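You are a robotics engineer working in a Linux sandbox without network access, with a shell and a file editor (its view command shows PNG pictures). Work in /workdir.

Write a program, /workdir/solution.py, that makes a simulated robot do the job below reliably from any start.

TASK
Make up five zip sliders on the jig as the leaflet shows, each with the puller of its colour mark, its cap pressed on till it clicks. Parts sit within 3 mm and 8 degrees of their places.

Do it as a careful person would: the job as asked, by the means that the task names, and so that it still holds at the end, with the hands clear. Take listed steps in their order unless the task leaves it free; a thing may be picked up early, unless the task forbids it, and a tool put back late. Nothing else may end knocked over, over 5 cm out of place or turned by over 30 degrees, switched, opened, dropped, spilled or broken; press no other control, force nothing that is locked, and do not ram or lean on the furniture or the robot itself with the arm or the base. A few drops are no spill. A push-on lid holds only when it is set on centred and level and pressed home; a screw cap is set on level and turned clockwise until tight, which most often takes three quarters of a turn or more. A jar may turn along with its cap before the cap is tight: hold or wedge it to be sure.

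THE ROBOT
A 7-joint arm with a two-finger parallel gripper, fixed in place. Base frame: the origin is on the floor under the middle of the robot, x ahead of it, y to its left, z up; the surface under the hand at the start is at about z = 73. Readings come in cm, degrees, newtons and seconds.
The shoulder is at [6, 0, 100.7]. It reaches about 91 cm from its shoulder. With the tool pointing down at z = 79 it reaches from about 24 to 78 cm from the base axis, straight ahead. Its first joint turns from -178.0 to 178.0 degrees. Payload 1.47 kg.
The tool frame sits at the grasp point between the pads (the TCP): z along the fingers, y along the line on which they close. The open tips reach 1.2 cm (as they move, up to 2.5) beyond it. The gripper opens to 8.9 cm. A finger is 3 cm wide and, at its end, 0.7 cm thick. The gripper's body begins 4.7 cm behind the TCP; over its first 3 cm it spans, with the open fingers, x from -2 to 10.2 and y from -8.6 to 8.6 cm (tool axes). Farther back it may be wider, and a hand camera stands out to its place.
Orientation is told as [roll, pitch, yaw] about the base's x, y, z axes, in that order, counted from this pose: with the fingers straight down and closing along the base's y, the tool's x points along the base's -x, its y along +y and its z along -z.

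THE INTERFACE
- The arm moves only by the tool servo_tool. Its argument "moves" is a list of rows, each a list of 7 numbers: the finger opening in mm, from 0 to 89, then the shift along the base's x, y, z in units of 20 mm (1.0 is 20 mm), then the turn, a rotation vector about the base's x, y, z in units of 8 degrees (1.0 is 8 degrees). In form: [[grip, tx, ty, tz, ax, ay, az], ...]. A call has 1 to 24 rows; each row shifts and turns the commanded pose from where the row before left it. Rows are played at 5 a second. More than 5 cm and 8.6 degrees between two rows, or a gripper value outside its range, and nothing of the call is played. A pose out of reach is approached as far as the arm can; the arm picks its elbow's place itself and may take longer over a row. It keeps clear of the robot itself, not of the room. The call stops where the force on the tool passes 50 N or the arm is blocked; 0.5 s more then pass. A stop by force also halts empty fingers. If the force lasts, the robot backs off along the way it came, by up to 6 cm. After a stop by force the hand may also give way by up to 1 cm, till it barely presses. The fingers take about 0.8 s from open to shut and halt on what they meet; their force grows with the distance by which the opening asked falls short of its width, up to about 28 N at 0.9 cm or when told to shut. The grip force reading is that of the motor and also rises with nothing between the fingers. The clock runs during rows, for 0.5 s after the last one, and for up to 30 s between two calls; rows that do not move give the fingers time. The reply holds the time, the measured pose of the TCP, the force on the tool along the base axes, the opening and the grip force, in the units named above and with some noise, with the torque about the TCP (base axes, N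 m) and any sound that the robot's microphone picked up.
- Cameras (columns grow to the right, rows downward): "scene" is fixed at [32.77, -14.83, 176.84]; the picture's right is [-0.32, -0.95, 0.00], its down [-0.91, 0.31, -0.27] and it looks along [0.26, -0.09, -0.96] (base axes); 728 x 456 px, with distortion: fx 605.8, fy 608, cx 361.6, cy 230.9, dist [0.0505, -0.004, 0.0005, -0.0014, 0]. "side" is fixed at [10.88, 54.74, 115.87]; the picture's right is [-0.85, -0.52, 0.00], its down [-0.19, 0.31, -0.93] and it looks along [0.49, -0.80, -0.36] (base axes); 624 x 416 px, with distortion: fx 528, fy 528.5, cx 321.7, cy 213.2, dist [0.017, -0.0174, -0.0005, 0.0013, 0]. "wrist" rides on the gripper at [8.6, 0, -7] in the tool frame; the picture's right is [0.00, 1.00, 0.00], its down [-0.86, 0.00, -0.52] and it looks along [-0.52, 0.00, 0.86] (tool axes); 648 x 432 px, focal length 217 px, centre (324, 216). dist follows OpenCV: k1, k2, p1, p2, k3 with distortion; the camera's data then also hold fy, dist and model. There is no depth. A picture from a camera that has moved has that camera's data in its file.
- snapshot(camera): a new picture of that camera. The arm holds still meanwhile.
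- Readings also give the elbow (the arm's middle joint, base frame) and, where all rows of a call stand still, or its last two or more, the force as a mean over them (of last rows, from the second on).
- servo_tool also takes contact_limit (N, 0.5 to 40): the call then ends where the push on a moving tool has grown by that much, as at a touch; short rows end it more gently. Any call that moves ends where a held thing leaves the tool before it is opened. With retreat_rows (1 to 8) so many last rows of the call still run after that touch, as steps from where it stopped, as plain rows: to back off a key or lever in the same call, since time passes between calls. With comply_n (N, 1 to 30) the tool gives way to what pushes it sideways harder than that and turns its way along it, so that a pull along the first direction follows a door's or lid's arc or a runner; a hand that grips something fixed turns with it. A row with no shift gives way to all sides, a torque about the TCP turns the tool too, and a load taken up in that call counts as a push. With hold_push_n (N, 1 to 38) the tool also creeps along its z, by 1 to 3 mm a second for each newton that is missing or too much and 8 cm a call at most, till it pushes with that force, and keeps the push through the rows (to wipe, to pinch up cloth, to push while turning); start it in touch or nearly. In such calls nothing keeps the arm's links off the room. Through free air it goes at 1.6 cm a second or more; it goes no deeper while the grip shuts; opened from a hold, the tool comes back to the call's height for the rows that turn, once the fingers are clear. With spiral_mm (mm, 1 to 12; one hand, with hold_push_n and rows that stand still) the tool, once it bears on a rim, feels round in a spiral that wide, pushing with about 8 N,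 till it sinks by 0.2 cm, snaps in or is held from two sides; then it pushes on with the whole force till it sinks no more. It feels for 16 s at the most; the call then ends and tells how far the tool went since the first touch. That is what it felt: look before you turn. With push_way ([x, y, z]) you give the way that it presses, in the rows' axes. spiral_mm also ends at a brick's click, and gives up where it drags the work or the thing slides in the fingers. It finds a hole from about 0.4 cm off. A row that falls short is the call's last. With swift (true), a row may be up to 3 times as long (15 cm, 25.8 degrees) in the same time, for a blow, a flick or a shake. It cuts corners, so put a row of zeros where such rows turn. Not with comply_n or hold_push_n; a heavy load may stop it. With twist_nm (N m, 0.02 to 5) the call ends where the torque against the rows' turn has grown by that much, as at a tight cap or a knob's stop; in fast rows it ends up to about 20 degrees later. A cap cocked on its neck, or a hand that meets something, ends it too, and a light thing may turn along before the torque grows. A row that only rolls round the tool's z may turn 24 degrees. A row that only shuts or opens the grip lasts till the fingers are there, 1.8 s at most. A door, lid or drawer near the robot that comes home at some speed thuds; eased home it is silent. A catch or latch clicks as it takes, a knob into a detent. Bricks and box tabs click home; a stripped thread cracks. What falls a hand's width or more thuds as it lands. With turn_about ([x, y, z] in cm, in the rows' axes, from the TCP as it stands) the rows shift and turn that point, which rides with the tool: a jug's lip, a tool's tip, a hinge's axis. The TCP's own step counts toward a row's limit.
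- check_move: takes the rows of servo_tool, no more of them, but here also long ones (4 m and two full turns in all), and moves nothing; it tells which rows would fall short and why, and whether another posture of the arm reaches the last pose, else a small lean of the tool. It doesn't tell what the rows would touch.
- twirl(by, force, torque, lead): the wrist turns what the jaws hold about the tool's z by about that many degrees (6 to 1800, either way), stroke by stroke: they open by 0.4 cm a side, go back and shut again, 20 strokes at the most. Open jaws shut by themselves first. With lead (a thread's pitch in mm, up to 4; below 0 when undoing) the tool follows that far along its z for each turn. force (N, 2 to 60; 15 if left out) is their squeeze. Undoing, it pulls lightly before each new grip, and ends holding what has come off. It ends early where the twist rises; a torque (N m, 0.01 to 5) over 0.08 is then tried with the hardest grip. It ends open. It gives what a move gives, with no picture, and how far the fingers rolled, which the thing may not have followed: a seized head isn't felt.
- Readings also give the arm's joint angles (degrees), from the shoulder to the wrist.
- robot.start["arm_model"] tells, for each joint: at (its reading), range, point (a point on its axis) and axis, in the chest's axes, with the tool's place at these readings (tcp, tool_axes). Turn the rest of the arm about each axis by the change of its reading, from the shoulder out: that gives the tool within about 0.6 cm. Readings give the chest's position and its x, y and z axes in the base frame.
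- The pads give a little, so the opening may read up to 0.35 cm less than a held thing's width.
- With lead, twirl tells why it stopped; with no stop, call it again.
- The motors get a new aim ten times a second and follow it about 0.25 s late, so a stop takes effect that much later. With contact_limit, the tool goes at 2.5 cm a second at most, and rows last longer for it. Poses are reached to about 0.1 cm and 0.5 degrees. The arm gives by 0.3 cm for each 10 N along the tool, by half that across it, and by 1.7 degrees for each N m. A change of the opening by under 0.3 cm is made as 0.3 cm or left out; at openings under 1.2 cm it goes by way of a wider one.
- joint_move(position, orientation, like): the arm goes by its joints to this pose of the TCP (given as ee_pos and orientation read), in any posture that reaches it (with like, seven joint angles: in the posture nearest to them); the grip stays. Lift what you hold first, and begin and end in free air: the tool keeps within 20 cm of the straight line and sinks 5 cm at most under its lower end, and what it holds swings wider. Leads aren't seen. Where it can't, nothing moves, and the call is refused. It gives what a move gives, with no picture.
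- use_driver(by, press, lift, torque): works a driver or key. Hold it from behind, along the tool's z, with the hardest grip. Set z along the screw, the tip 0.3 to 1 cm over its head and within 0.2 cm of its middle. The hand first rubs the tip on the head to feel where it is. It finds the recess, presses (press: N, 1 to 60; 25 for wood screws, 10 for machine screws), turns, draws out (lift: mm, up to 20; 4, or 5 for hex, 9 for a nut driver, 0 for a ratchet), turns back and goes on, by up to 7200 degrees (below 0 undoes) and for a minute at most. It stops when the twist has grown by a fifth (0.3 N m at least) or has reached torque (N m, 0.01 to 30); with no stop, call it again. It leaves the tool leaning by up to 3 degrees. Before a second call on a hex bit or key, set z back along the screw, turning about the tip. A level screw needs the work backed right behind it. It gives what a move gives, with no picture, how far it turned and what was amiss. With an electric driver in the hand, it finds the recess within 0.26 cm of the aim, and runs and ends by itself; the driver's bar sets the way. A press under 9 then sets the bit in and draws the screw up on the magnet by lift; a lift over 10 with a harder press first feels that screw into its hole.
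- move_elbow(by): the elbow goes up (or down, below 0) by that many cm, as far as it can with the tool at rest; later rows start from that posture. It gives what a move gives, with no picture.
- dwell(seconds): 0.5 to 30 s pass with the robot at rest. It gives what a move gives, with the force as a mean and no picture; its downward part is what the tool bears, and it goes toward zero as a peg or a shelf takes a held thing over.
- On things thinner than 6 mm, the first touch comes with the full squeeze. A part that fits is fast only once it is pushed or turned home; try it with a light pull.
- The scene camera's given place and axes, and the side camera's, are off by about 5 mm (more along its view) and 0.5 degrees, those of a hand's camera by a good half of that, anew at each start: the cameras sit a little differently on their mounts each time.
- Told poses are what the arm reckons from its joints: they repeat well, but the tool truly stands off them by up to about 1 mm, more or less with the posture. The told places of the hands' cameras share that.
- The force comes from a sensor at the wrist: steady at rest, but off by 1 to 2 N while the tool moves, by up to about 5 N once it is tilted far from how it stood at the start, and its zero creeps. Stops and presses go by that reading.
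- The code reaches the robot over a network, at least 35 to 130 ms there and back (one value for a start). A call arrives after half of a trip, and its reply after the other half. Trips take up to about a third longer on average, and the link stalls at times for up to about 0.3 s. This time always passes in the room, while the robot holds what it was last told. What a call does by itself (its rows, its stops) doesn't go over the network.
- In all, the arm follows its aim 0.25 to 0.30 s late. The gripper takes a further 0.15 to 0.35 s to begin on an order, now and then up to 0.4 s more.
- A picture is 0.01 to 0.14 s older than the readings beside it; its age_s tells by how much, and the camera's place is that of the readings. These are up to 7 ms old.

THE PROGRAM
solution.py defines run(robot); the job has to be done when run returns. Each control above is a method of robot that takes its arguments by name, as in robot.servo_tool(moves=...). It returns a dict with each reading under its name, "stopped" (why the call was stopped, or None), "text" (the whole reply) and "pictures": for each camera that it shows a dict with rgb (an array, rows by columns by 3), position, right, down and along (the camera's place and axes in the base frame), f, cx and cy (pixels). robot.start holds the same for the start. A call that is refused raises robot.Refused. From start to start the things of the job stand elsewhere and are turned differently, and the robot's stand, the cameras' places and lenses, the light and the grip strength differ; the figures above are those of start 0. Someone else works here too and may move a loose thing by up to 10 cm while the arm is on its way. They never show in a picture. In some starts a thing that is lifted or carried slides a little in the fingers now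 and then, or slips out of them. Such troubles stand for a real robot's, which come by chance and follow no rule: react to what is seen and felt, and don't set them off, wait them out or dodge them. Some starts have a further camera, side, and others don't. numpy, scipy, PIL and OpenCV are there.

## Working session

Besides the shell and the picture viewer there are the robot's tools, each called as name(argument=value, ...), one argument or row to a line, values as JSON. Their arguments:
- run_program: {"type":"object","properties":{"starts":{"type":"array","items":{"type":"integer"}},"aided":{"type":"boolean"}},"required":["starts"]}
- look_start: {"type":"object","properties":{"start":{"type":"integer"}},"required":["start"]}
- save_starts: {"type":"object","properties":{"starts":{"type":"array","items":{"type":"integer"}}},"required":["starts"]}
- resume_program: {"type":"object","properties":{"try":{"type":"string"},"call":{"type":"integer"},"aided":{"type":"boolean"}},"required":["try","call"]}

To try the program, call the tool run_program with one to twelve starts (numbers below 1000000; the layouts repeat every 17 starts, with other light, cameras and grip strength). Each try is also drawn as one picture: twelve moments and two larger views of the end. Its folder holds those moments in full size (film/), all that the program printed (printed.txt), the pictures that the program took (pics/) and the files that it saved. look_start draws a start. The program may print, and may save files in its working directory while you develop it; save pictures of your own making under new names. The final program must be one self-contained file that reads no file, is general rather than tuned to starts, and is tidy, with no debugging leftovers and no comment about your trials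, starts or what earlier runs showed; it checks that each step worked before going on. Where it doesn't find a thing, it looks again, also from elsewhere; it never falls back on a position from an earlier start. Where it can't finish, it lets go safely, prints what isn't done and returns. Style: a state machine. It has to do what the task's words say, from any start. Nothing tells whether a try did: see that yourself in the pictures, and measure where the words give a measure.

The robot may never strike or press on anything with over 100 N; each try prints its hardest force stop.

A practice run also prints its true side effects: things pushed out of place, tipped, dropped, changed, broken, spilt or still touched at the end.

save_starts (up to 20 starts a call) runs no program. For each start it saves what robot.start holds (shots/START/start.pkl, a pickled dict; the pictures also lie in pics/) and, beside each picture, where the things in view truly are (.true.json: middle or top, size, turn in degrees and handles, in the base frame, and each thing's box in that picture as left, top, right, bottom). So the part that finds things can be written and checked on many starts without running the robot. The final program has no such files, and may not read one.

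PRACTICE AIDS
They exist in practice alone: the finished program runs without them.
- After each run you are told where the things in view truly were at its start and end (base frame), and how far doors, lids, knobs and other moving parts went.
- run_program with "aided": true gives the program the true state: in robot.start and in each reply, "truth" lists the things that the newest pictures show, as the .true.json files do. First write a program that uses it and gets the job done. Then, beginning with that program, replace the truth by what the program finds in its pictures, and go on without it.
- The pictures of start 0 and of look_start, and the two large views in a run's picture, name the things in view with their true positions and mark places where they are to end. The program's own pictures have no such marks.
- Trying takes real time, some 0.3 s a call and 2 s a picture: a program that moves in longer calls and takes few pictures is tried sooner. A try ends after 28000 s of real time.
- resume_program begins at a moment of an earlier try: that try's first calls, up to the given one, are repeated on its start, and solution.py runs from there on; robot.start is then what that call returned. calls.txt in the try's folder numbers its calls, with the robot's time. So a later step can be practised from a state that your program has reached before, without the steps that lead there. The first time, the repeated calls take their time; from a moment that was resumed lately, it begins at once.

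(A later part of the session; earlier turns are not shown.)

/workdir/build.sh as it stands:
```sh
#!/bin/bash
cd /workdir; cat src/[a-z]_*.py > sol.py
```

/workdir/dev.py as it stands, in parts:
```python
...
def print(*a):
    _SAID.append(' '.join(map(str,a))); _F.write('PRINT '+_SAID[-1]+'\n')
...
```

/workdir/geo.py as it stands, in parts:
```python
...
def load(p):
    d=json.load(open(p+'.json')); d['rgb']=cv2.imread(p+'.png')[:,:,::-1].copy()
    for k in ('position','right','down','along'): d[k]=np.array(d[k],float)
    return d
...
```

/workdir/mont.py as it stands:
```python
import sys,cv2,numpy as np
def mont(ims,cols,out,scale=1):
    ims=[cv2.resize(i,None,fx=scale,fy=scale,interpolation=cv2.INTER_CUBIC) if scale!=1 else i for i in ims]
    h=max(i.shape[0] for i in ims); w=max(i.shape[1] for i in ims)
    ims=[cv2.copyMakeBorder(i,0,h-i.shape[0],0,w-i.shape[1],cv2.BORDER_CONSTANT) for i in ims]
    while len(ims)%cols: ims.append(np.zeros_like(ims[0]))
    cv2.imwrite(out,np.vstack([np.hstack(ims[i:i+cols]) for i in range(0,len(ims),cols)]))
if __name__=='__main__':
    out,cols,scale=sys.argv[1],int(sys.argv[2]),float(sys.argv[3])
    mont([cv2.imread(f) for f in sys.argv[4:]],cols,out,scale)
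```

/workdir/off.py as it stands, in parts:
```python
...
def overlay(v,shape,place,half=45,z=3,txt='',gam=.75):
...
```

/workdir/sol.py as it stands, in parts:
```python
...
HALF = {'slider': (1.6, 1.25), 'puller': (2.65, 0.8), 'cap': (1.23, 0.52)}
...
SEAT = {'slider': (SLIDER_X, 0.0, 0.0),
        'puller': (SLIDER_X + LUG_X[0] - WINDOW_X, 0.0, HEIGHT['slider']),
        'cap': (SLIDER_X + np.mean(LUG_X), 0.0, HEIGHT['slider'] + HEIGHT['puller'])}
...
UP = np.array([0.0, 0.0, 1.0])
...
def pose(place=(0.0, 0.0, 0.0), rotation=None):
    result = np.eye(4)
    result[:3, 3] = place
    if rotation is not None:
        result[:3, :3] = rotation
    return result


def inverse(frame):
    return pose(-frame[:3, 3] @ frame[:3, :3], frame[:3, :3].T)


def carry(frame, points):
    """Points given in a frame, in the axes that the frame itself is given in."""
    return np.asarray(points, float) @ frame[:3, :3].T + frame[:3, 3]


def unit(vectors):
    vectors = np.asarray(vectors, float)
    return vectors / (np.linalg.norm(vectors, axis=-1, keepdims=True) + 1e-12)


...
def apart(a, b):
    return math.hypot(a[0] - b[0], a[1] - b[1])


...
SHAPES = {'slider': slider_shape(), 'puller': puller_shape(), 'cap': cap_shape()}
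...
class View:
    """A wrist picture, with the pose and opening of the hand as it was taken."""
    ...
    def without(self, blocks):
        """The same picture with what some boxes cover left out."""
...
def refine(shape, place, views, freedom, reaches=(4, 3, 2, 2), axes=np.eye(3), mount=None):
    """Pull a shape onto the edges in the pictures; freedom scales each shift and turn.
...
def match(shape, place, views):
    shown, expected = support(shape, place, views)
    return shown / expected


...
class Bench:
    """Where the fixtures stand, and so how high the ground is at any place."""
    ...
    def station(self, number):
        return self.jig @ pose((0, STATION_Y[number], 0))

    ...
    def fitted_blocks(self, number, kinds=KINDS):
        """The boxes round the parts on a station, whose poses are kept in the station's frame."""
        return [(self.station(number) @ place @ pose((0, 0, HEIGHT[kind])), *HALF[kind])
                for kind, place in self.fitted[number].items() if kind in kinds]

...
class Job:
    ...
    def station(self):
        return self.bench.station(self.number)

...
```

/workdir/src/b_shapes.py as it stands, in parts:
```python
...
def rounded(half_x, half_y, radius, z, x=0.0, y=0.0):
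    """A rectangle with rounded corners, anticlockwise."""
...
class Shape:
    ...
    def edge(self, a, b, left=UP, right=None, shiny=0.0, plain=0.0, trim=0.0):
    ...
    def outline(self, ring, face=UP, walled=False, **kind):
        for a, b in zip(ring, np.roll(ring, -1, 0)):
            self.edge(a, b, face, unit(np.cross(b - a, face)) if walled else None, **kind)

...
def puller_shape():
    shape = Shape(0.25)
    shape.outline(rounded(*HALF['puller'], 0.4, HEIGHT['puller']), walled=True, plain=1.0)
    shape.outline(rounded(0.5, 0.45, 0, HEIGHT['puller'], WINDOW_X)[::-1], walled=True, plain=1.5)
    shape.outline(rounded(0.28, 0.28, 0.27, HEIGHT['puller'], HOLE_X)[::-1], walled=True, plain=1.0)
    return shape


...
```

run_program(
  starts=[0,5,3,8],
  aided=true,
)

```text
start 0: the program ran to its end; ended at 889 s after 629 calls; force stops 0; side effects: none; picture: runs/011_start0/film.png
truly, at the start (base frame, cm): zip slider middle [65.1, 3.3, 74.8], turned -85.0 degrees; red enamel puller middle [52.7, -48.9, 74.8], turned -87.0 degrees; zip slider middle [48.0, 15.5, 74.6], turned -29.0 degrees; yellow enamel puller middle [63.7, -43.5, 74.8], turned -91.0 degrees; zip slider middle [69.7, 14.7, 74.8], turned 62.0 degrees; green enamel puller middle [52.7, -54.9, 74.8], turned -88.0 degrees; zip slider middle [49.6, -27.2, 74.8], turned 101.0 degrees; blue enamel puller middle [52.7, -43.0, 74.8], turned -90.0 degrees; zip slider middle [57.7, 12.1, 74.8], turned 120.0 degrees; orange enamel puller middle [63.7, -50.4, 74.8], turned -88.0 degrees; slider cap middle [72.4, -8.2, 74.3], turned -156.0 degrees; slider cap middle [69.6, 0.1, 74.3], turned -112.0 degrees; slider cap middle [57.3, 0.0, 74.3], turned 38.0 degrees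; slider cap middle [74.3, -22.0, 73.4], turned 64.0 degrees; slider cap middle [49.9, -6.9, 74.3], turned 97.0 degrees; slider jig middle [59.3, -22.5, 74.8], turned -90.0 degrees
truly, at the end (base frame, cm): zip slider middle [59.1, -22.6, 75.6], turned -90.0 degrees; red enamel puller middle [61.5, -11.4, 75.9], turned -89.0 degrees; zip slider middle [59.1, -33.8, 75.6], turned -90.0 degrees; yellow enamel puller middle [61.5, -16.9, 75.9], turned -90.0 degrees; zip slider middle [59.1, -28.2, 75.6], turned -90.0 degrees; green enamel puller middle [61.5, -22.5, 75.9], turned -90.0 degrees; zip slider middle [59.1, -17.0, 75.6], turned -90.0 degrees; blue enamel puller middle [61.5, -28.2, 75.9], turned -90.0 degrees; zip slider middle [59.1, -11.4, 75.6], turned -90.0 degrees; orange enamel puller middle [61.5, -33.8, 75.9], turned -90.0 degrees; slider cap middle [59.2, -22.6, 76.6], turned -90.0 degrees; slider cap middle [59.2, -33.8, 76.6], turned -90.0 degrees; slider cap middle [59.2, -17.0, 76.6], turned 90.0 degrees; slider cap middle [59.2, -28.2, 76.6], turned -89.0 degrees; slider cap middle [59.2, -11.4, 76.6], turned 90.0 degrees; slider jig middle [59.4, -22.5, 74.8], turned -90.0 degrees
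t=889 pics=121 said=4 | REGRIP: the slider slipped out of the fingers | PICK_UP: the slider slipped out of the fingers | PICK_UP: the puller slipped out of the fingers || All five zip sliders are made up.

start 5: the program ran to its end; ended at 816 s after 596 calls; force stops 0; side effects: none; picture: runs/011_start5/film.png
truly, at the start (base frame, cm): zip slider middle [60.5, 23.4, 74.8], turned -173.0 degrees; red enamel puller middle [52.7, -38.9, 74.8], turned -87.0 degrees; zip slider middle [50.4, 24.7, 74.8], turned -43.0 degrees; yellow enamel puller middle [63.7, -33.5, 74.8], turned -91.0 degrees; zip slider middle [70.7, 21.4, 74.8], turned 74.0 degrees; green enamel puller middle [52.7, -44.9, 74.8], turned -88.0 degrees; zip slider middle [50.2, -21.3, 74.8], turned 5.0 degrees; blue enamel puller middle [52.7, -33.0, 74.8], turned -90.0 degrees; zip slider middle [49.3, -7.0, 74.8], turned -68.0 degrees; orange enamel puller middle [63.7, -40.4, 74.8], turned -88.0 degrees; slider cap middle [74.5, -13.5, 73.4], turned 175.0 degrees; slider cap middle [49.4, 14.2, 74.3], turned -135.0 degrees; slider cap middle [66.5, 24.8, 74.3], turned -145.0 degrees; slider cap middle [68.9, -15.8, 74.3], turned 73.0 degrees; slider cap middle [55.8, 22.5, 74.3], turned 8.0 degrees
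truly, at the end (base frame, cm): zip slider middle [59.1, -18.1, 75.6], turned -90.0 degrees; red enamel puller middle [61.5, -1.3, 75.9], turned -90.0 degrees; zip slider middle [59.1, -1.3, 75.6], turned -90.0 degrees; yellow enamel puller middle [61.5, -7.0, 75.9], turned -91.0 degrees; zip slider middle [59.1, -23.7, 75.6], turned -90.0 degrees; green enamel puller middle [61.5, -12.5, 75.9], turned -89.0 degrees; zip slider middle [59.1, -12.6, 75.6], turned -89.0 degrees; blue enamel puller middle [61.5, -18.1, 75.9], turned -89.0 degrees; zip slider middle [59.1, -7.0, 75.6], turned -90.0 degrees; orange enamel puller middle [61.9, -23.8, 75.9], turned -90.0 degrees; slider cap middle [59.2, -7.0, 76.6], turned 89.0 degrees; slider cap middle [59.2, -12.6, 76.6], turned -91.0 degrees; slider cap middle [59.2, -23.7, 76.6], turned -90.0 degrees; slider cap middle [59.2, -1.3, 76.6], turned 90.0 degrees; slider cap middle [59.2, -18.1, 76.6], turned -90.0 degrees; slider jig middle [59.4, -12.5, 74.8], turned -90.0 degrees
t=816 pics=112 said=1 |  || Not done: the puller on station 5 is out of place

start 3: the program ran to its end; ended at 876 s after 613 calls; force stops 0; side effects: none; picture: runs/011_start3/film.png
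truly, at the start (base frame, cm): zip slider middle [47.3, 31.4, 74.4], turned 34.0 degrees; red enamel puller middle [52.7, -33.9, 74.8], turned -87.0 degrees; zip slider middle [55.3, 31.6, 74.3], turned -167.0 degrees; yellow enamel puller middle [63.7, -28.5, 74.8], turned -91.0 degrees; zip slider middle [71.4, 25.4, 74.8], turned -46.0 degrees; green enamel puller middle [52.7, -39.9, 74.8], turned -88.0 degrees; zip slider middle [47.0, -13.1, 74.8], turned 131.0 degrees; blue enamel puller middle [52.7, -28.0, 74.8], turned -90.0 degrees; zip slider middle [46.1, 9.9, 74.5], turned -106.0 degrees; orange enamel puller middle [63.7, -35.4, 74.8], turned -88.0 degrees; slider cap middle [75.1, 4.1, 73.4], turned 153.0 degrees; slider cap middle [57.0, 26.8, 74.3], turned 175.0 degrees; slider cap middle [58.3, 9.7, 74.3], turned -161.0 degrees; slider cap middle [70.8, -12.4, 74.3], turned -21.0 degrees; slider cap middle [53.6, 12.1, 74.3], turned 13.0 degrees; slider jig middle [59.3, -7.5, 74.8], turned -90.0 degrees
truly, at the end (base frame, cm): zip slider middle [59.1, -13.1, 75.6], turned -90.0 degrees; red enamel puller middle [61.4, 3.8, 75.9], turned -91.0 degrees; zip slider middle [59.1, -18.7, 75.6], turned -90.0 degrees; yellow enamel puller middle [61.5, -1.9, 75.9], turned -90.0 degrees; zip slider middle [59.1, -7.6, 75.6], turned -89.0 degrees; green enamel puller middle [61.5, -7.5, 75.9], turned -89.0 degrees; zip slider middle [59.1, -1.9, 75.6], turned -90.0 degrees; blue enamel puller middle [61.5, -13.1, 75.9], turned -90.0 degrees; zip slider middle [59.1, 3.8, 75.6], turned -90.0 degrees; orange enamel puller middle [61.5, -18.7, 75.9], turned -90.0 degrees; slider cap middle [59.2, -13.1, 76.6], turned 90.0 degrees; slider cap middle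 [59.2, -18.7, 76.6], turned 90.0 degrees; slider cap middle [59.2, 3.8, 76.6], turned -89.0 degrees; slider cap middle [59.2, -7.5, 76.6], turned -90.0 degrees; slider cap middle [59.2, -1.9, 76.6], turned -90.0 degrees; slider jig middle [59.4, -7.5, 74.8], turned -90.0 degrees
t=876 pics=117 said=1 |  || All five zip sliders are made up.

start 8: the program ran to its end; ended at 959 s after 690 calls; force stops 0; side effects: none; picture: runs/011_start8/film.png
truly, at the start (base frame, cm): zip slider middle [46.1, -0.7, 74.4], turned -28.0 degrees; red enamel puller middle [52.7, -38.9, 74.8], turned -87.0 degrees; zip slider middle [48.0, -6.0, 74.8], turned -53.0 degrees; yellow enamel puller middle [63.7, -33.5, 74.8], turned -91.0 degrees; zip slider middle [57.6, 15.2, 74.8], turned 56.0 degrees; green enamel puller middle [52.7, -44.9, 74.8], turned -88.0 degrees; zip slider middle [65.0, 23.7, 74.8], turned -110.0 degrees; blue enamel puller middle [52.7, -33.0, 74.8], turned -90.0 degrees; zip slider middle [72.0, 21.3, 74.8], turned -75.0 degrees; orange enamel puller middle [63.7, -40.4, 74.8], turned -88.0 degrees; slider cap middle [75.1, -20.0, 73.4], turned 156.0 degrees; slider cap middle [47.1, 17.1, 74.3], turned 91.0 degrees; slider cap middle [73.6, 12.2, 74.0], turned 93.0 degrees; slider cap middle [69.7, -9.6, 74.3], turned -134.0 degrees; slider cap middle [56.9, 9.0, 74.3], turned -78.0 degrees; slider jig middle [59.3, -12.5, 74.8], turned -90.0 degrees
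truly, at the end (base frame, cm): zip slider middle [59.1, -6.9, 75.6], turned -90.0 degrees; red enamel puller middle [61.5, -1.2, 75.9], turned -90.0 degrees; zip slider middle [59.1, -12.5, 75.6], turned -90.0 degrees; yellow enamel puller middle [61.9, -7.0, 75.9], turned -90.0 degrees; zip slider middle [59.1, -1.2, 75.6], turned -91.0 degrees; green enamel puller middle [61.5, -12.5, 75.9], turned -90.0 degrees; zip slider middle [59.1, -18.1, 75.6], turned -90.0 degrees; blue enamel puller middle [61.5, -18.1, 75.9], turned -89.0 degrees; zip slider middle [59.1, -23.7, 75.6], turned -91.0 degrees; orange enamel puller middle [61.5, -23.7, 75.9], turned -90.0 degrees; slider cap middle [59.2, -18.1, 76.6], turned 90.0 degrees; slider cap middle [59.2, -12.5, 76.6], turned 90.0 degrees; slider cap middle [59.2, -23.7, 76.6], turned -89.0 degrees; slider cap middle [59.2, -1.3, 76.6], turned -90.0 degrees; slider cap middle [59.2, -6.9, 76.6], turned -90.0 degrees; slider jig middle [59.4, -12.5, 74.8], turned -90.0 degrees
t=959 pics=124 said=1 |  || Not done: the puller on station 2 is out of place
```

```bash
cd /workdir; grep "SIT 4" runs/011_start5/log.txt; f=runs/011_start5/log.txt; n=$(grep -n "^LAY_ON.*n=4" $f | head -1 | cut -d: -f1); sed -n "$n,+52p" $f | cut -c1-150; grep "SIT 1" runs/011_start8/log.txt
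```

```text
  SIT 4 {'slider': (-0.07, -0.03, 0.0)}
  SIT 4 {'slider': (-0.06, -0.03, 0.1), 'puller': (-0.08, -0.08, 0.2)}
  SIT 4 {'slider': (-0.05, 0.01, 0.1), 'puller': (-0.17, -0.06, -0.7), 'cap': (0.02, 0.02, -0.3)}
  SIT 4 {'slider': (-0.04, 0.01, 0.1), 'puller': (-1.12, -0.05, -0.5), 'cap': (0.02, 0.02, -0.7)}
  SIT 4 {'slider': (-0.05, -0.01, -0.7), 'puller': (-1.36, -0.04, 0.3), 'cap': (0.11, -0.0, -0.5)}
  SIT 4 {'slider': (-0.08, -0.01, -0.6), 'puller': (-1.36, -0.09, 1.0), 'cap': (0.1, -0.01, 0.4)}
  SIT 4 {'slider': (-0.06, -0.01, -0.0), 'puller': (-1.36, -0.12, 2.7), 'cap': (0.11, -0.0, -0.2)}
  SIT 4 {'slider': (-0.07, -0.01, -0.2), 'puller': (-1.35, -0.11, 1.9), 'cap': (-0.0, -0.0, 0.7)}
  SIT 4 {'slider': (-0.07, -0.01, 0.0), 'puller': (-1.34, -0.12, 3.5), 'cap': (0.12, -0.01, 0.3)}
LAY_ON t=379 n=4 part=('puller', [63.63, -40.47, 74.82], 1)
   t 380.4 p [63.71, -40.49, 80.4] o [0.2, 0.1, -177.7] F [-0.4, -0.1, 0.6] op 1.60 28.2  
   t 382.2 p [61.37, -23.9, 80.38] o [0.1, 0.1, -179.8] F [0.0, -0.3, -0.1] op 1.60 28.2  
   t 383.1 p [61.45, -23.84, 80.02] o [0.1, 0.0, -179.9] F [0.0, -0.1, 0.4] op 1.60 27.5  
   t 384.1 p [61.45, -23.87, 79.73] o [0.1, 0.1, -179.9] F [-0.3, 0.1, 0.2] op 1.60 28.0  
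   t 384.9 p [61.45, -23.88, 79.75] o [0.1, 0.1, -179.9] F [-0.4, -0.1, 0.4] op 1.60 28.2  
   LOOK 58
  track_jig (True, [59.3, -12.58, 74.72], -0.09, (0.72))
   t 385.9 p [61.48, -23.88, 80.47] o [0.2, 0.1, -179.9] F [-0.3, -0.3, -0.1] op 1.60 27.6  
   t 387.1 p [61.53, -23.9, 80.39] o [0.0, -4.2, -179.9] F [-0.2, -0.1, 0.3] op 1.60 28.3  
   t 388.1 p [61.52, -23.92, 79.4] o [0.0, -4.2, -179.9] F [-0.1, 0.0, 0.4] op 1.60 28.5  
   t 391.4 p [61.58, -23.87, 78.28] o [0.0, -4.2, -179.9] F [-0.2, -0.3, 0.8] op 1.60 27.7  stopped in row 14: the force on the tool changed by as muc
  touch_down -0.06
   t 392.8 p [61.58, -23.87, 78.28] o [0.0, -4.2, -179.9] F [-0.1, 0.0, 0.7] op 2.64 0.1  
CHECK t=393 n=4 part=('puller', [63.63, -40.47, 74.82], 1)
   t 393.8 p [61.59, -23.86, 79.72] o [0.0, -4.2, -179.9] F [-0.3, -0.1, 0.4] op 2.64 0.1  
   t 395.2 p [51.2, -23.77, 80.73] o [-0.1, -0.1, -179.9] F [0.2, 0.1, 0.2] op 8.88 0.0  
   LOOK 59
  track_jig (True, [59.3, -12.52, 74.72], -0.06, (0.84))
  examine puller 0.88 [ 2.1  -0.08]
  examine slider 0.94 [-0.31 -0.03]
  SIT 4 {'slider': (-0.06, -0.03, 0.1), 'puller': (-0.08, -0.08, 0.2)}
CHOOSE t=395 n=4 part=('puller', [63.63, -40.47, 74.82], 1)
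LOCATE t=395 n=4 part=('puller', [52.78, -44.88, 74.93], 0)
   t 397.2 p [45.9, -38.24, 78.9] o [-0.1, -0.1, 136.4] F [-0.1, -0.2, 0.4] op 8.88 0.0  
   LOOK 60
  identify (True, 'puller', [52.61, -44.97, 74.84], ((0.88), (9.8)))
   t 398.6 p [51.63, -37.1, 78.9] o [-0.1, -0.1, 136.5] F [-0.4, 0.1, 0.4] op 8.88 0.1  
   LOOK 61
   t 400.1 p [44.7, -44.32, 78.9] o [0.0, 0.0, 136.4] F [-0.2, -0.1, 0.6] op 8.88 0.0  
   LOOK 62
  identify (True, 'puller', [52.61, -44.98, 74.82], ((0.82), (8.8)))
  PLAN puller flat True tilt 0 match 0.82 -> LAY_ON roll False width 1.6 open 2.8 facing 2 lean 0 at [ 52.61 -44.98  77.17]
PICK_UP t=400 n=2 part=('puller', [52.61, -44.98, 74.82], 1)
   t 402.4 p [52.62, -44.94, 79.31] o [0.2, -0.1, -177.5] F [-0.3, -0.1, 0.0] op 2.80 0.1  
   t 405.4 p [52.62, -44.96, 77.08] o [0.1, -0.1, -177.5] F [-0.7, 0.4, 2.4] op 2.80 0.4  
   t 406.9 p [52.66, -44.92, 77.1] o [0.1, -0.2, -177.5] F [-0.2, 0.5, 3.6] op 1.60 27.6  
  take puller offset [-0.05  0.    2.48]
   t 407.9 p [52.61, -44.9, 78.15] o [0.1, -0.1, -177.5] F [-0.1, -0.2, 0.0] op 1.60 27.9  
LAY_ON t=408 n=2 part=('puller', [52.61, -44.98, 74.82], 1)
   t 408.9 p [52.58, -44.87, 80.24] o [0.1, -0.1, -177.5] F [-0.2, -0.2, 0.4] op 1.60 28.3  
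   t 411.5 p [61.41, -12.54, 80.25] o [-0.1, -0.1, -179.7] F [-0.3, -0.2, 0.1] op 1.60 27.7  
   t 412.5 p [61.4, -12.52, 79.98] o [-0.1, -0.1, -179.7] F [-0.2, -0.3, 0.1] op 1.60 28.1  
   t 413.5 p [61.42, -12.53, 79.67] o [-0.1, -0.1, -179.7] F [-0.5, -0.3, 0.1] op 1.60 28.0  
   t 414.2 p [61.42, -12.53, 79.68] o [-0.1, -0.1, -179.7] F [-0.3, -0.2, 0.1] op 1.60 28.0  
   LOOK 63
  track_jig (True, [59.25, -12.56, 74.72], 0.09, (0.72))
   t 415.3 p [61.38, -12.54, 80.33] o [-0.1, -0.1, -179.7] F [-0.4, 0.0, -0.2] op 1.60 27.7  
   t 416.3 p [61.47, -12.61, 80.33] o [0.1, -4.4, -179.7] F [-0.3, -0.2, 0.4] op 1.60 27.3  
   t 417.3 p [61.42, -12.54, 79.38] o [0.1, -4.4, -179.7] F [0.1, -0.2, 0.2] op 1.60 27.3  
   t 420.4 p [61.5, -12.58, 78.28] o [0.1, -4.4, -179.7] F [-0.4, -0.1, 0.7] op 1.60 27.9  stopped in row 13: the force on the tool changed by as much
  touch_down 0.01
   t 421.8 p [61.5, -12.57, 78.28] o [0.1, -4.4, -179.7] F [-0.4, -0.2, 0.5] op 2.64 0.1  
  SIT 1 {'slider': (-0.08, 0.06, -0.4)}
  SIT 1 {'slider': (-0.21, 0.05, -0.8), 'puller': (-0.26, 0.05, -0.1)}
  SIT 1 {'slider': (-0.07, 0.06, -0.1), 'puller': (-0.17, 0.07, 0.0)}
  SIT 1 {'slider': (-0.07, 0.02, -0.0), 'puller': (0.21, 0.06, -0.3), 'cap': (-0.01, 0.01, 0.8)}
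  SIT 1 {'slider': (-0.3, 0.02, -0.5), 'puller': (-0.33, -0.03, 0.1), 'cap': (-0.23, 0.02, 0.5)}
  SIT 1 {'slider': (-0.07, 0.02, -0.3), 'puller': (-1.04, -0.03, -0.1), 'cap': (0.01, 0.02, 0.1)}
  SIT 1 {'slider': (-0.06, 0.02, -0.1), 'puller': (-1.36, -0.07, 1.2), 'cap': (0.01, 0.01, 0.8)}
  SIT 1 {'slider': (-0.06, 0.02, -0.4), 'puller': (-1.35, -0.09, 1.6), 'cap': (0.23, 0.01, -1.1)}
  SIT 1 {'slider': (-0.05, 0.02, 0.4), 'puller': (-1.35, -0.08, 1.4), 'cap': (0.01, 0.01, -0.9)}
```

View /workdir/runs/011_start5/film.png

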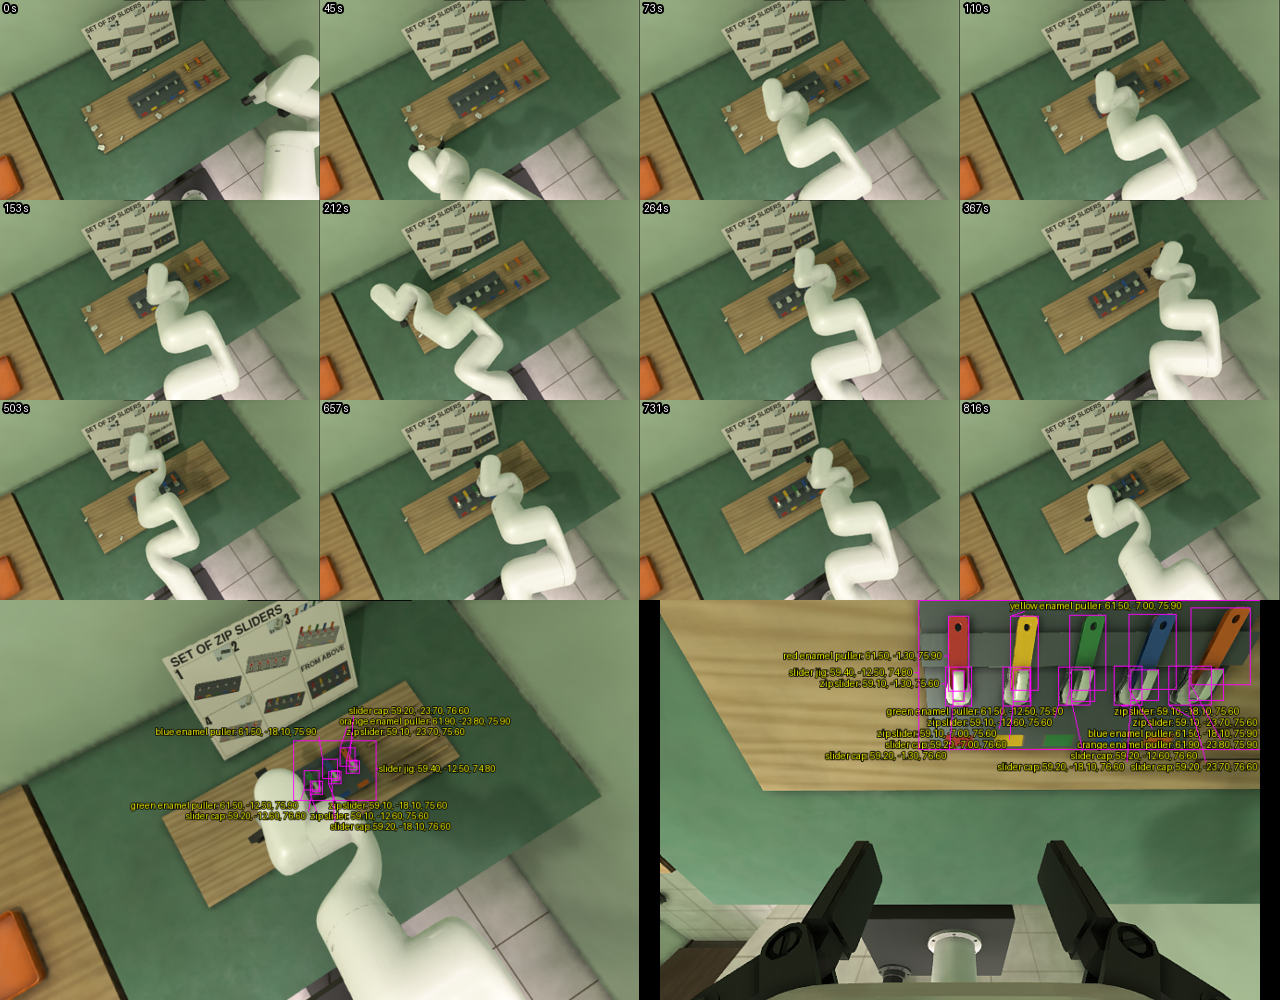

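```bash
cd /workdir; cat > lk.py <<'E'
import pickle,glob,numpy as np,cv2
import sol as S
from off import overlay,mont
np.set_printoptions(precision=2,suppress=True,linewidth=170)
class L:
    def __init__(s,d,i,run):
        s.__dict__.update(d); s.i=i; s.run=run
    @property
    def view(s):
        if not hasattr(s,'_v'):
            p=dict(s.pic); p['rgb']=cv2.imdecode(p['rgb'],1); s._v=S.View(p,s.hand,s.opening,s.mount)
        return s._v
    @property
    def B(s): return S.Bench(**{k:v for k,v in s.bench.items()})
    def true(s,name,near):
        c=[t for t in s.truth or [] if name in t['name']]
        return min(c,key=lambda t:S.apart(t['centre'],near),default=None)
def looks(run): return [L(d,i,run) for i,d in enumerate(pickle.load(open(f'runs/{run}/looks.pkl','rb')))]
def runs(pat): return sorted(r[5:] for r in glob.glob('runs/'+pat))
E
cat > t18.py <<'E'
from lk import *
ims=[]
Ls=looks('011_start5')
for l in [l for l in Ls if l.state=='CHECK' and l.number==4][1:4]+[l for l in Ls if l.state=='LAY_ON'][:1]:
    B=l.B; st=B.station(l.number); v=l.view
    P=st@S.pose(S.SEAT['puller']) if l.state=='CHECK' else l.hand@l.held[1]
    print(l.true('puller',P[:3,3]),P[:3,3])
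    vv=v.without(B.fitted_blocks(l.number,('cap',)))
    ims.append(overlay(vv,S.SHAPES['puller'],P,half=66,z=4)[:,110:-110])
mont(ims,4,'v/a.png')
E
python t18.py | cut -c1-250
```

```text
{'name': 'orange enamel puller', 'centre': [61.5, -23.8, 75.9], 'size': [1.6, 5.3, 0.4], 'yaw': -90.0, 'tilt': 0, 'foot_top_z': [75.7, 76.1]} [ 61.46 -23.83  75.72]
{'name': 'orange enamel puller', 'centre': [61.5, -23.8, 75.9], 'size': [1.6, 5.3, 0.4], 'yaw': -90.0, 'tilt': 0, 'foot_top_z': [75.7, 76.1]} [ 61.54 -23.8   75.72]
{'name': 'orange enamel puller', 'centre': [61.5, -23.8, 75.9], 'size': [1.6, 5.3, 0.4], 'yaw': -90.0, 'tilt': 0, 'foot_top_z': [75.7, 76.1]} [ 61.55 -23.82  75.72]
{'name': 'blue enamel puller', 'centre': [61.4, -18.1, 77.4], 'size': [1.6, 5.3, 0.4], 'yaw': -90.0, 'tilt': 0, 'foot_top_z': [77.2, 77.6]} [ 61.35 -18.16  77.23]
```

View /workdir/v/a.png

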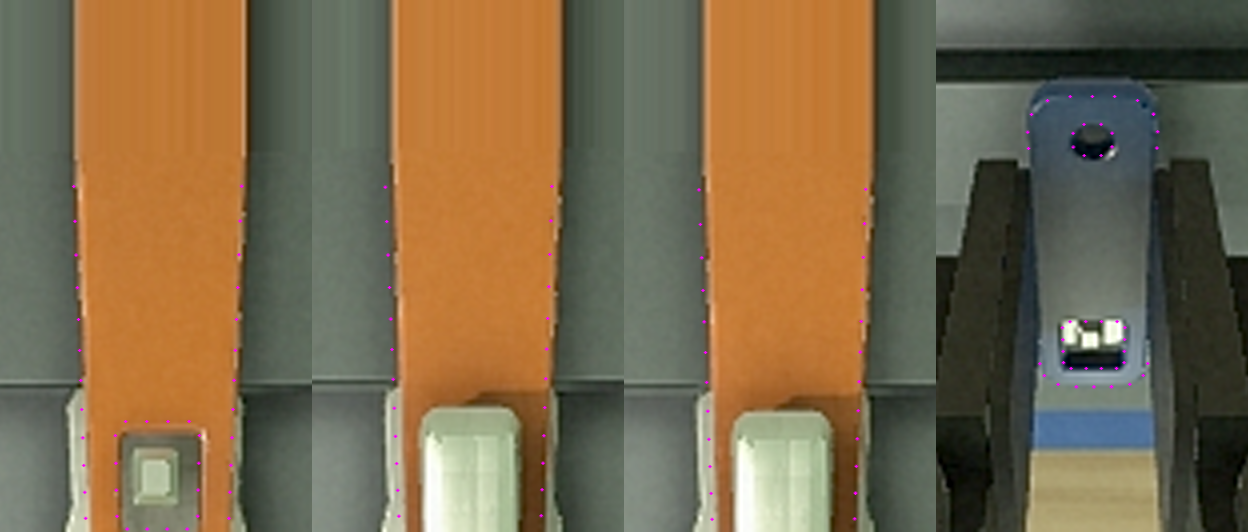

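```bash
cd /workdir; cat > ed.py <<'E'
def sub(p,a,b,n=1):
    p='/workdir/src/'+p if '/' not in p else p
    s=open(p).read(); assert a in s,(p,a); open(p,'w').write(s.replace(a,b) if n==0 else s.replace(a,b,n))
def between(p,a,b,new):
    p='/workdir/src/'+p; s=open(p).read(); i=s.index(a); j=s.index(b,i) if b else len(s); open(p,'w').write(s[:i]+new+s[j:])
E
python - <<'E'
from ed import *
sub('b_shapes.py',"""    shape.outline(rounded(0.5, 0.45""","""    foot = rounded(*HALF['puller'], 0.4, 0.0)
    for a, b in zip(foot, np.roll(foot, -1, 0)):
        shape.edge(a, b, unit(np.cross(b - a, UP)), -UP, plain=0.8)
    shape.outline(rounded(0.5, 0.45""")
E
./build.sh; cat > t19.py <<'E'
from lk import *
import sys
for r in runs(sys.argv[1]):
  for l in looks(r):
    if l.state!='LAY_ON': continue
    P=l.hand@l.held[1]; t=l.true('puller',P[:3,3]); v=l.view; sh=S.SHAPES['puller']
    Q=S.refine(sh,P,[v],(1,.3,.2,0,5,0),(9,7,5,3,2,2),l.hand[:3,:3])
    d=S.inverse(P)@Q
    print(r[4:],t['name'][:3],'true',np.array(t['centre'])-S.carry(P,(0,0,.2)),t['tilt'],'fit',S.carry(Q,(0,0,.2))-S.carry(P,(0,0,.2)),'pitch %.1f'%np.degrees(d[2,0]),'%.2f'%S.match(sh,Q,[v]))
E
python t19.py '011*'; grep -h -A1 "^REGRIP\|touch_down" runs/011*/log.txt | grep touch_down | awk '{print $2}' | sort -n | tr '\n' ' '
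```

```text
start0 blu true [ 0.01 -0.11 -0.03] 0 fit [ 0.07  0.02 -0.11] pitch 3.7 0.66
start0 yel true [ 0.04 -0.05 -0.02] 0 fit [0.05 0.03 0.03] pitch 0.4 0.83
start0 red true [ 0.05 -0.06 -0.05] 0 fit [ 0.19  0.   -0.12] pitch 8.8 0.60
start0 red true [-0.2  -0.04  0.12] 9 fit [-0.23  0.    0.09] pitch -8.5 0.82
start0 ora true [ 0.08 -0.11 -0.01] 0 fit [0.19 0.01 0.03] pitch 4.5 0.69
start0 ora true [-0.18 -0.06  0.05] 5 fit [-0.03 -0.02  0.1 ] pitch -3.6 0.80
start0 gre true [ 0.07 -0.1  -0.01] 1 fit [-0.01  0.03 -0.13] pitch 3.7 0.69
start3 blu true [0.03 0.03 0.02] 0 fit [ 0.19 -0.03 -0.15] pitch 8.6 0.62
start3 yel true [-0.03  0.05  0.01] 0 fit [ 0.11 -0.01 -0.01] pitch 4.7 0.70
start3 red true [ 0.04  0.02 -0.02] 0 fit [ 0.08 -0.02 -0.03] pitch 4.7 0.62
start3 ora true [ 0.01  0.   -0.02] 0 fit [ 0.15 -0.01 -0.01] pitch 4.5 0.73
start3 gre true [-0.03  0.01  0.02] 0 fit [ 0.07  0.03 -0.25] pitch 7.8 0.61
start5 blu true [ 0.05  0.06 -0.03] 0 fit [ 0.1   0.   -0.04] pitch 4.1 0.66
start5 yel true [ 0.11  0.05 -0.  ] 0 fit [0.06 0.01 0.06] pitch 0.6 0.86
start5 red true [ 0.02  0.1  -0.04] 0 fit [ 0.05  0.03 -0.12] pitch 4.0 0.68
start5 ora true [ 0.09  0.08 -0.05] 0 fit [ 0.13  0.03 -0.09] pitch 4.1 0.69
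start5 gre true [0.03 0.03 0.  ] 0 fit [ 0.09 -0.01 -0.08] pitch 4.1 0.68
start8 blu true [ 0.01 -0.   -0.08] 0 fit [ 0.15 -0.06 -0.17] pitch 8.5 0.65
start8 yel true [ 0.01 -0.05 -0.04] 0 fit [ 0.2  -0.02 -0.06] pitch 8.7 0.65
start8 red true [-0.02 -0.02 -0.06] 0 fit [ 0.18 -0.05 -0.13] pitch 8.7 0.59
start8 red true [-0.11  0.05  0.14] 9 fit [-0.17  0.02  0.12] pitch -8.4 0.80
start8 ora true [ 0.02 -0.05 -0.08] 0 fit [ 0.2  -0.04 -0.11] pitch 8.5 0.64
start8 gre true [-0.01 -0.07 -0.02] 0 fit [ 0.15 -0.05 -0.11] pitch 8.2 0.64
-0.42 -0.11 -0.11 -0.09 -0.09 -0.08 -0.08 -0.08 -0.07 -0.07 -0.07 -0.06 -0.06 -0.06 -0.06 -0.06 -0.06 -0.05 -0.05 -0.05 -0.05 -0.04 -0.04 -0.04 -0.04 -0.04 -0.04 -0.04 -0.04 -0.04 -0.03 -0.03 -0.02 -0.02 -0.02 -0.02 -0.02 -0.02 -0.02 -0.02 -0.02 -0.01 -0.01 -0.01 -0.01 -0.01 -0.01 -0.00 -0.00 -0.00 0.00 0.00 0.00 0.00 0.00 0.00 0.00 0.00 0.00 0.00 0.01 0.01 0.01 0.01 0.01 0.01 0.01 0.01 0.01 0.01 0.01 0.02 0.02 0.02 0.02 0.02 0.02 0.02 0.02 0.02 0.03 0.03 0.03 0.04 0.04 0.04 0.05 0.05 0.05 0.06 0.06 0.09 0.10 0.10 0.13 0.16 0.17 0.31 0.45 0.47 
```

```bash
cd /workdir; ls; ls src runs | head -80; wc -l src/*.py; cat src/a_head.py src/b_shapes.py
```

```text
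bench.pkl
build.sh
cal0.npy
cal1.py
collect1.py
crops.pkl
dev.py
ds.py
e1.py
ed.py
ef.py
fits.pkl
fits2.pkl
geo.py
lib0.py
lib1.py
lk.py
m1.py
m2.py
mk.sh
mont.py
mounts.pkl
off.py
pics
runs
shots
sol.py
solution.py
src
start0
t1.py
t10.py
t11.py
t12.py
t13.py
t14.py
t15.py
t16.py
t17.py
t18.py
t19.py
t2.py
t3.py
t4.py
t5.py
t6.py
t7.py
t8.py
t9.py
tr.py
v
x1.py
runs:
002_start0
003_start0
004_start0
005_start0
006_start0
007_start1
007_start13
007_start15
007_start2
007_start3
007_start8
008_start10
008_start11
008_start12
008_start14
008_start16
008_start4
008_start6
008_start7
008_start9
009_start0
009_start5
010_start8
011_start0
011_start3
011_start5
011_start8

src:
a_head.py
b_shapes.py
c_view.py
d_find.py
e_bench.py
f_plan.py
g_hand.py
h_job.py
  125 src/a_head.py
  120 src/b_shapes.py
  187 src/c_view.py
   86 src/d_find.py
  256 src/e_bench.py
  248 src/f_plan.py
  127 src/g_hand.py
  565 src/h_job.py
 1714 total
"""Make up five zip sliders on the jig, in the leaflet's order: sliders, pullers, caps.

Everything is found with the wrist camera, which is first calibrated on the jig. Lengths are
in cm and angles in degrees; a pose is a 4 x 4 matrix in the base frame.
"""
import copy
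import enum
import itertools
import math
from dataclasses import dataclass, field

import cv2
import numpy as np
from scipy.spatial.transform import Rotation

# The bench. The jig's frame lies in the middle of its plate's top, with x toward the bar.
TABLE_Z = 73.0
BOARD_HALF, BOARD_HEIGHT = (13.0, 37.5), 0.9
PLATE_HALF, PLATE_HEIGHT = (6.5, 14.5), 0.8
BAR_FRONT, BAR_REAR, BAR_HEIGHT = 1.35, 3.7, 1.0
TONGUE_TIP, TONGUE_HALF, TONGUE_HEIGHT = -0.74, 0.7, 0.67
MARK_X, MARK_HALF = (-6.30, -5.02), 1.574
STATION_Y = [5.627 * k for k in (2, 1, 0, -1, -2)]
RAIL_X, RAIL_Y, RAIL_HALF, RAIL_HEIGHT = (-9.0, -5.37, 2.0, 5.6), -27.0, (0.3, 9.2), 0.7
LEAFLET_HALF, LEAFLET_FOOT, LEAFLET_SLOPE = 21.0, 0.62, 1.73

# The parts. Each has its frame in the middle of its underside, with x toward the bar.
KINDS = ('slider', 'puller', 'cap')
HALF = {'slider': (1.6, 1.25), 'puller': (2.65, 0.8), 'cap': (1.23, 0.52)}
HEIGHT = {'slider': 1.0, 'puller': 0.4, 'cap': 0.9}
LUG_X, LUG_TOP = (0.70, -0.62), 1.8
WINDOW_X, HOLE_X = -1.73, 2.0
SLIDER_X = BAR_FRONT - HALF['slider'][0]
STAGE_X = -3.9
SEAT = {'slider': (SLIDER_X, 0.0, 0.0),
        'puller': (SLIDER_X + LUG_X[0] - WINDOW_X, 0.0, HEIGHT['slider']),
        'cap': (SLIDER_X + np.mean(LUG_X), 0.0, HEIGHT['slider'] + HEIGHT['puller'])}

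# The hand, in the tool's frame.
TIP = 2.48
PAD_HALF = 1.5
CAMERA = np.array([8.6, 0.0, -7.0])
WIDE_OPEN = 8.9
ROLL_PITCH = 62
HEADROOM = 1.0
SHOULDER = np.array([6.0, 0.0, 100.7])
WRIST_BEHIND, WRIST_ASIDE, ARM_REACH, WRIST_TURN = 24.7, 7.6, 63.5, 173

UP = np.array([0.0, 0.0, 1.0])


# ---------------------------------------------------------------- geometry

def turn(axis, degrees):
    return Rotation.from_euler(axis, degrees, degrees=True).as_matrix()


def spin(vector):
    """The rotation about a vector by its length in degrees."""
    return Rotation.from_rotvec(vector, degrees=True).as_matrix()


def pose(place=(0.0, 0.0, 0.0), rotation=None):
    result = np.eye(4)
    result[:3, 3] = place
    if rotation is not None:
        result[:3, :3] = rotation
    return result


def inverse(frame):
    return pose(-frame[:3, 3] @ frame[:3, :3], frame[:3, :3].T)


def carry(frame, points):
    """Points given in a frame, in the axes that the frame itself is given in."""
    return np.asarray(points, float) @ frame[:3, :3].T + frame[:3, 3]


def unit(vectors):
    vectors = np.asarray(vectors, float)
    return vectors / (np.linalg.norm(vectors, axis=-1, keepdims=True) + 1e-12)


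def angle(a, b):
    return math.degrees(math.acos(np.clip(unit(a) @ unit(b), -1.0, 1.0)))


def align(a, b):
    """The least rotation that brings direction a onto direction b."""
    return spin(unit(np.cross(a, b)) * angle(a, b))


def heading(vector):
    return math.degrees(math.atan2(vector[1], vector[0]))


def wrap(degrees):
    return (degrees + 180.0) % 360.0 - 180.0


def bearing(place):
    """The direction in which the arm points to reach a place."""
    return heading(np.asarray(place[:2]) - SHOULDER[:2])


def apart(a, b):
    return math.hypot(a[0] - b[0], a[1] - b[1])


def distance(a, b):
    """How far two poses differ, with ten degrees counting as a centimetre."""
    turned = Rotation.from_matrix(a[:3, :3] @ b[:3, :3].T).magnitude()
    return max(np.linalg.norm(a[:3, 3] - b[:3, 3]), math.degrees(turned) / 10)


def lattice(*axes):
    return np.stack(np.meshgrid(*axes, indexing='ij'), -1).reshape(-1, len(axes)).astype(float)


def hand_down(facing, pitch=0.0):
    """The tool pointing down with its camera toward a heading; pitch raises the camera."""
    return turn('z', facing) @ turn('y', -pitch) @ np.diag([1.0, -1.0, -1.0])


# ---------------------------------------------------------------- shapes

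def rounded(half_x, half_y, radius, z, x=0.0, y=0.0):
    """A rectangle with rounded corners, anticlockwise."""
    ring = []
    for k, (sx, sy) in enumerate(((1, 1), (-1, 1), (-1, -1), (1, -1))):
        for a in np.radians(90 * k + np.array([0, 45, 90] if radius else [0])):
            ring.append((x + sx * (half_x - radius) + radius * math.cos(a),
                         y + sy * (half_y - radius) + radius * math.sin(a), z))
    return np.array(ring)


def mirrored(half, z, y=0.0):
    """A closed outline from its left half, given front to rear."""
    return np.array([(a, y + b, z) for a, b in half] + [(a, y - b, z) for a, b in half[::-1]])


class Shape:
    """Points along a thing's edges, with the normals of the faces to their left and right.

    A shiny edge shows where just one of its faces mirrors the ceiling. A plain edge shows as
    any change of colour while its left face is in view.
    """

    def __init__(self, spacing):
        self.spacing = spacing
        self.table = np.zeros((0, 15))

    points = property(lambda self: self.table[:, 0:3])
    along = property(lambda self: self.table[:, 3:6])
    left = property(lambda self: self.table[:, 6:9])
    right = property(lambda self: self.table[:, 9:12])
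    length = property(lambda self: self.table[:, 12])
    shiny = property(lambda self: self.table[:, 13])
    plain = property(lambda self: self.table[:, 14])

    def edge(self, a, b, left=UP, right=None, shiny=0.0, plain=0.0, trim=0.0):
        a, b = np.asarray(a, float), np.asarray(b, float)
        way, length = unit(b - a), np.linalg.norm(b - a) - 2 * trim
        count = max(1, round(length / self.spacing))
        right = -np.asarray(left) if right is None else right
        rows = [[*(a + way * (trim + length * (k + 0.5) / count)), *way, *left, *right,
                 length / count, shiny, plain] for k in range(count)]
        self.table = np.vstack([self.table, rows])

    def outline(self, ring, face=UP, walled=False, **kind):
        for a, b in zip(ring, np.roll(ring, -1, 0)):
            self.edge(a, b, face, unit(np.cross(b - a, face)) if walled else None, **kind)

    def body(self, bottom, top, **kind):
        """A convex-walled body between two rings with equally many corners."""
        walls = unit(np.cross(np.roll(bottom, -1, 0) - bottom, top - bottom))
        for k in range(len(bottom)):
            self.edge(bottom[k - 1], bottom[k], walls[k - 1], -UP, **kind)
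            self.edge(bottom[k], top[k], walls[k - 1], walls[k], **kind)
            self.edge(top[k - 1], top[k], UP, walls[k - 1], **kind)


def jig_shape():
    shape = Shape(0.45)
    tongue = [(1.1, TONGUE_HALF, TONGUE_HEIGHT), (-0.23, TONGUE_HALF, TONGUE_HEIGHT),
              (TONGUE_TIP, 0.43, 0.55)]
    for y in STATION_Y:
        shape.outline(rounded((MARK_X[1] - MARK_X[0]) / 2, MARK_HALF, 0, 0, np.mean(MARK_X), y),
                      plain=1.0, trim=0.2)
        rim = np.array(tongue + [(a, -b, c) for a, b, c in tongue[::-1]]) + (0, y, 0)
        for a, b in zip(rim, rim[1:]):
            shape.edge(a, b, plain=1.0, trim=0.08)
    shape.outline(rounded(*PLATE_HALF, 0, 0), walled=True, plain=0.3, trim=0.5)
    return shape


def board_shape():
    shape = Shape(1.5)
    shape.outline(rounded(*BOARD_HALF, 0, 0), walled=True, plain=1.0, trim=0.5)
    return shape


def leaflet_shape():
    shape = Shape(1.0)
    corners = [(10 / LEAFLET_SLOPE, LEAFLET_HALF, 10), (0, LEAFLET_HALF, 0),
               (0, -LEAFLET_HALF, 0), (10 / LEAFLET_SLOPE, -LEAFLET_HALF, 10)]
    for a, b in zip(corners, corners[1:]):
        shape.edge(a, b, unit((-LEAFLET_SLOPE, 0, 1)), plain=1.0, trim=0.5)
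    return shape


def slider_shape():
    shape = Shape(0.25)
    half = [(HALF['slider'][0], 0.95), (0.5, 0.95), (-0.32, 1.25), (-0.8, 1.25), (-1.36, 0.98),
            (-HALF['slider'][0], 0.3)]
    shape.body(mirrored(half, 0.0), mirrored(half, HEIGHT['slider']), shiny=1.0)
    for x in LUG_X:
        shape.outline(rounded(0.17, 0.16, 0, LUG_TOP, x), plain=0.5)
    return shape


def puller_shape():
    shape = Shape(0.25)
    shape.outline(rounded(*HALF['puller'], 0.4, HEIGHT['puller']), walled=True, plain=1.0)
    foot = rounded(*HALF['puller'], 0.4, 0.0)
    for a, b in zip(foot, np.roll(foot, -1, 0)):
        shape.edge(a, b, unit(np.cross(b - a, UP)), -UP, plain=0.8)
    shape.outline(rounded(0.5, 0.45, 0, HEIGHT['puller'], WINDOW_X)[::-1], walled=True, plain=1.5)
    shape.outline(rounded(0.28, 0.28, 0.27, HEIGHT['puller'], HOLE_X)[::-1], walled=True, plain=1.0)
    return shape


def cap_shape():
    shape = Shape(0.2)
    shape.body(rounded(*HALF['cap'], 0, 0.0), rounded(1.19, 0.46, 0, HEIGHT['cap']), shiny=1.0, trim=0.12)
    shape.outline(rounded(0.99, 0.33, 0, 0.0), face=-UP, plain=1.0, trim=0.05)
    return shape


JIG, BOARD, LEAFLET = jig_shape(), board_shape(), leaflet_shape()
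SHAPES = {'slider': slider_shape(), 'puller': puller_shape(), 'cap': cap_shape()}
BODIES = {kind: np.vstack([shape.points, shape.points * (1, 1, 0)]) for kind, shape in SHAPES.items()}
```

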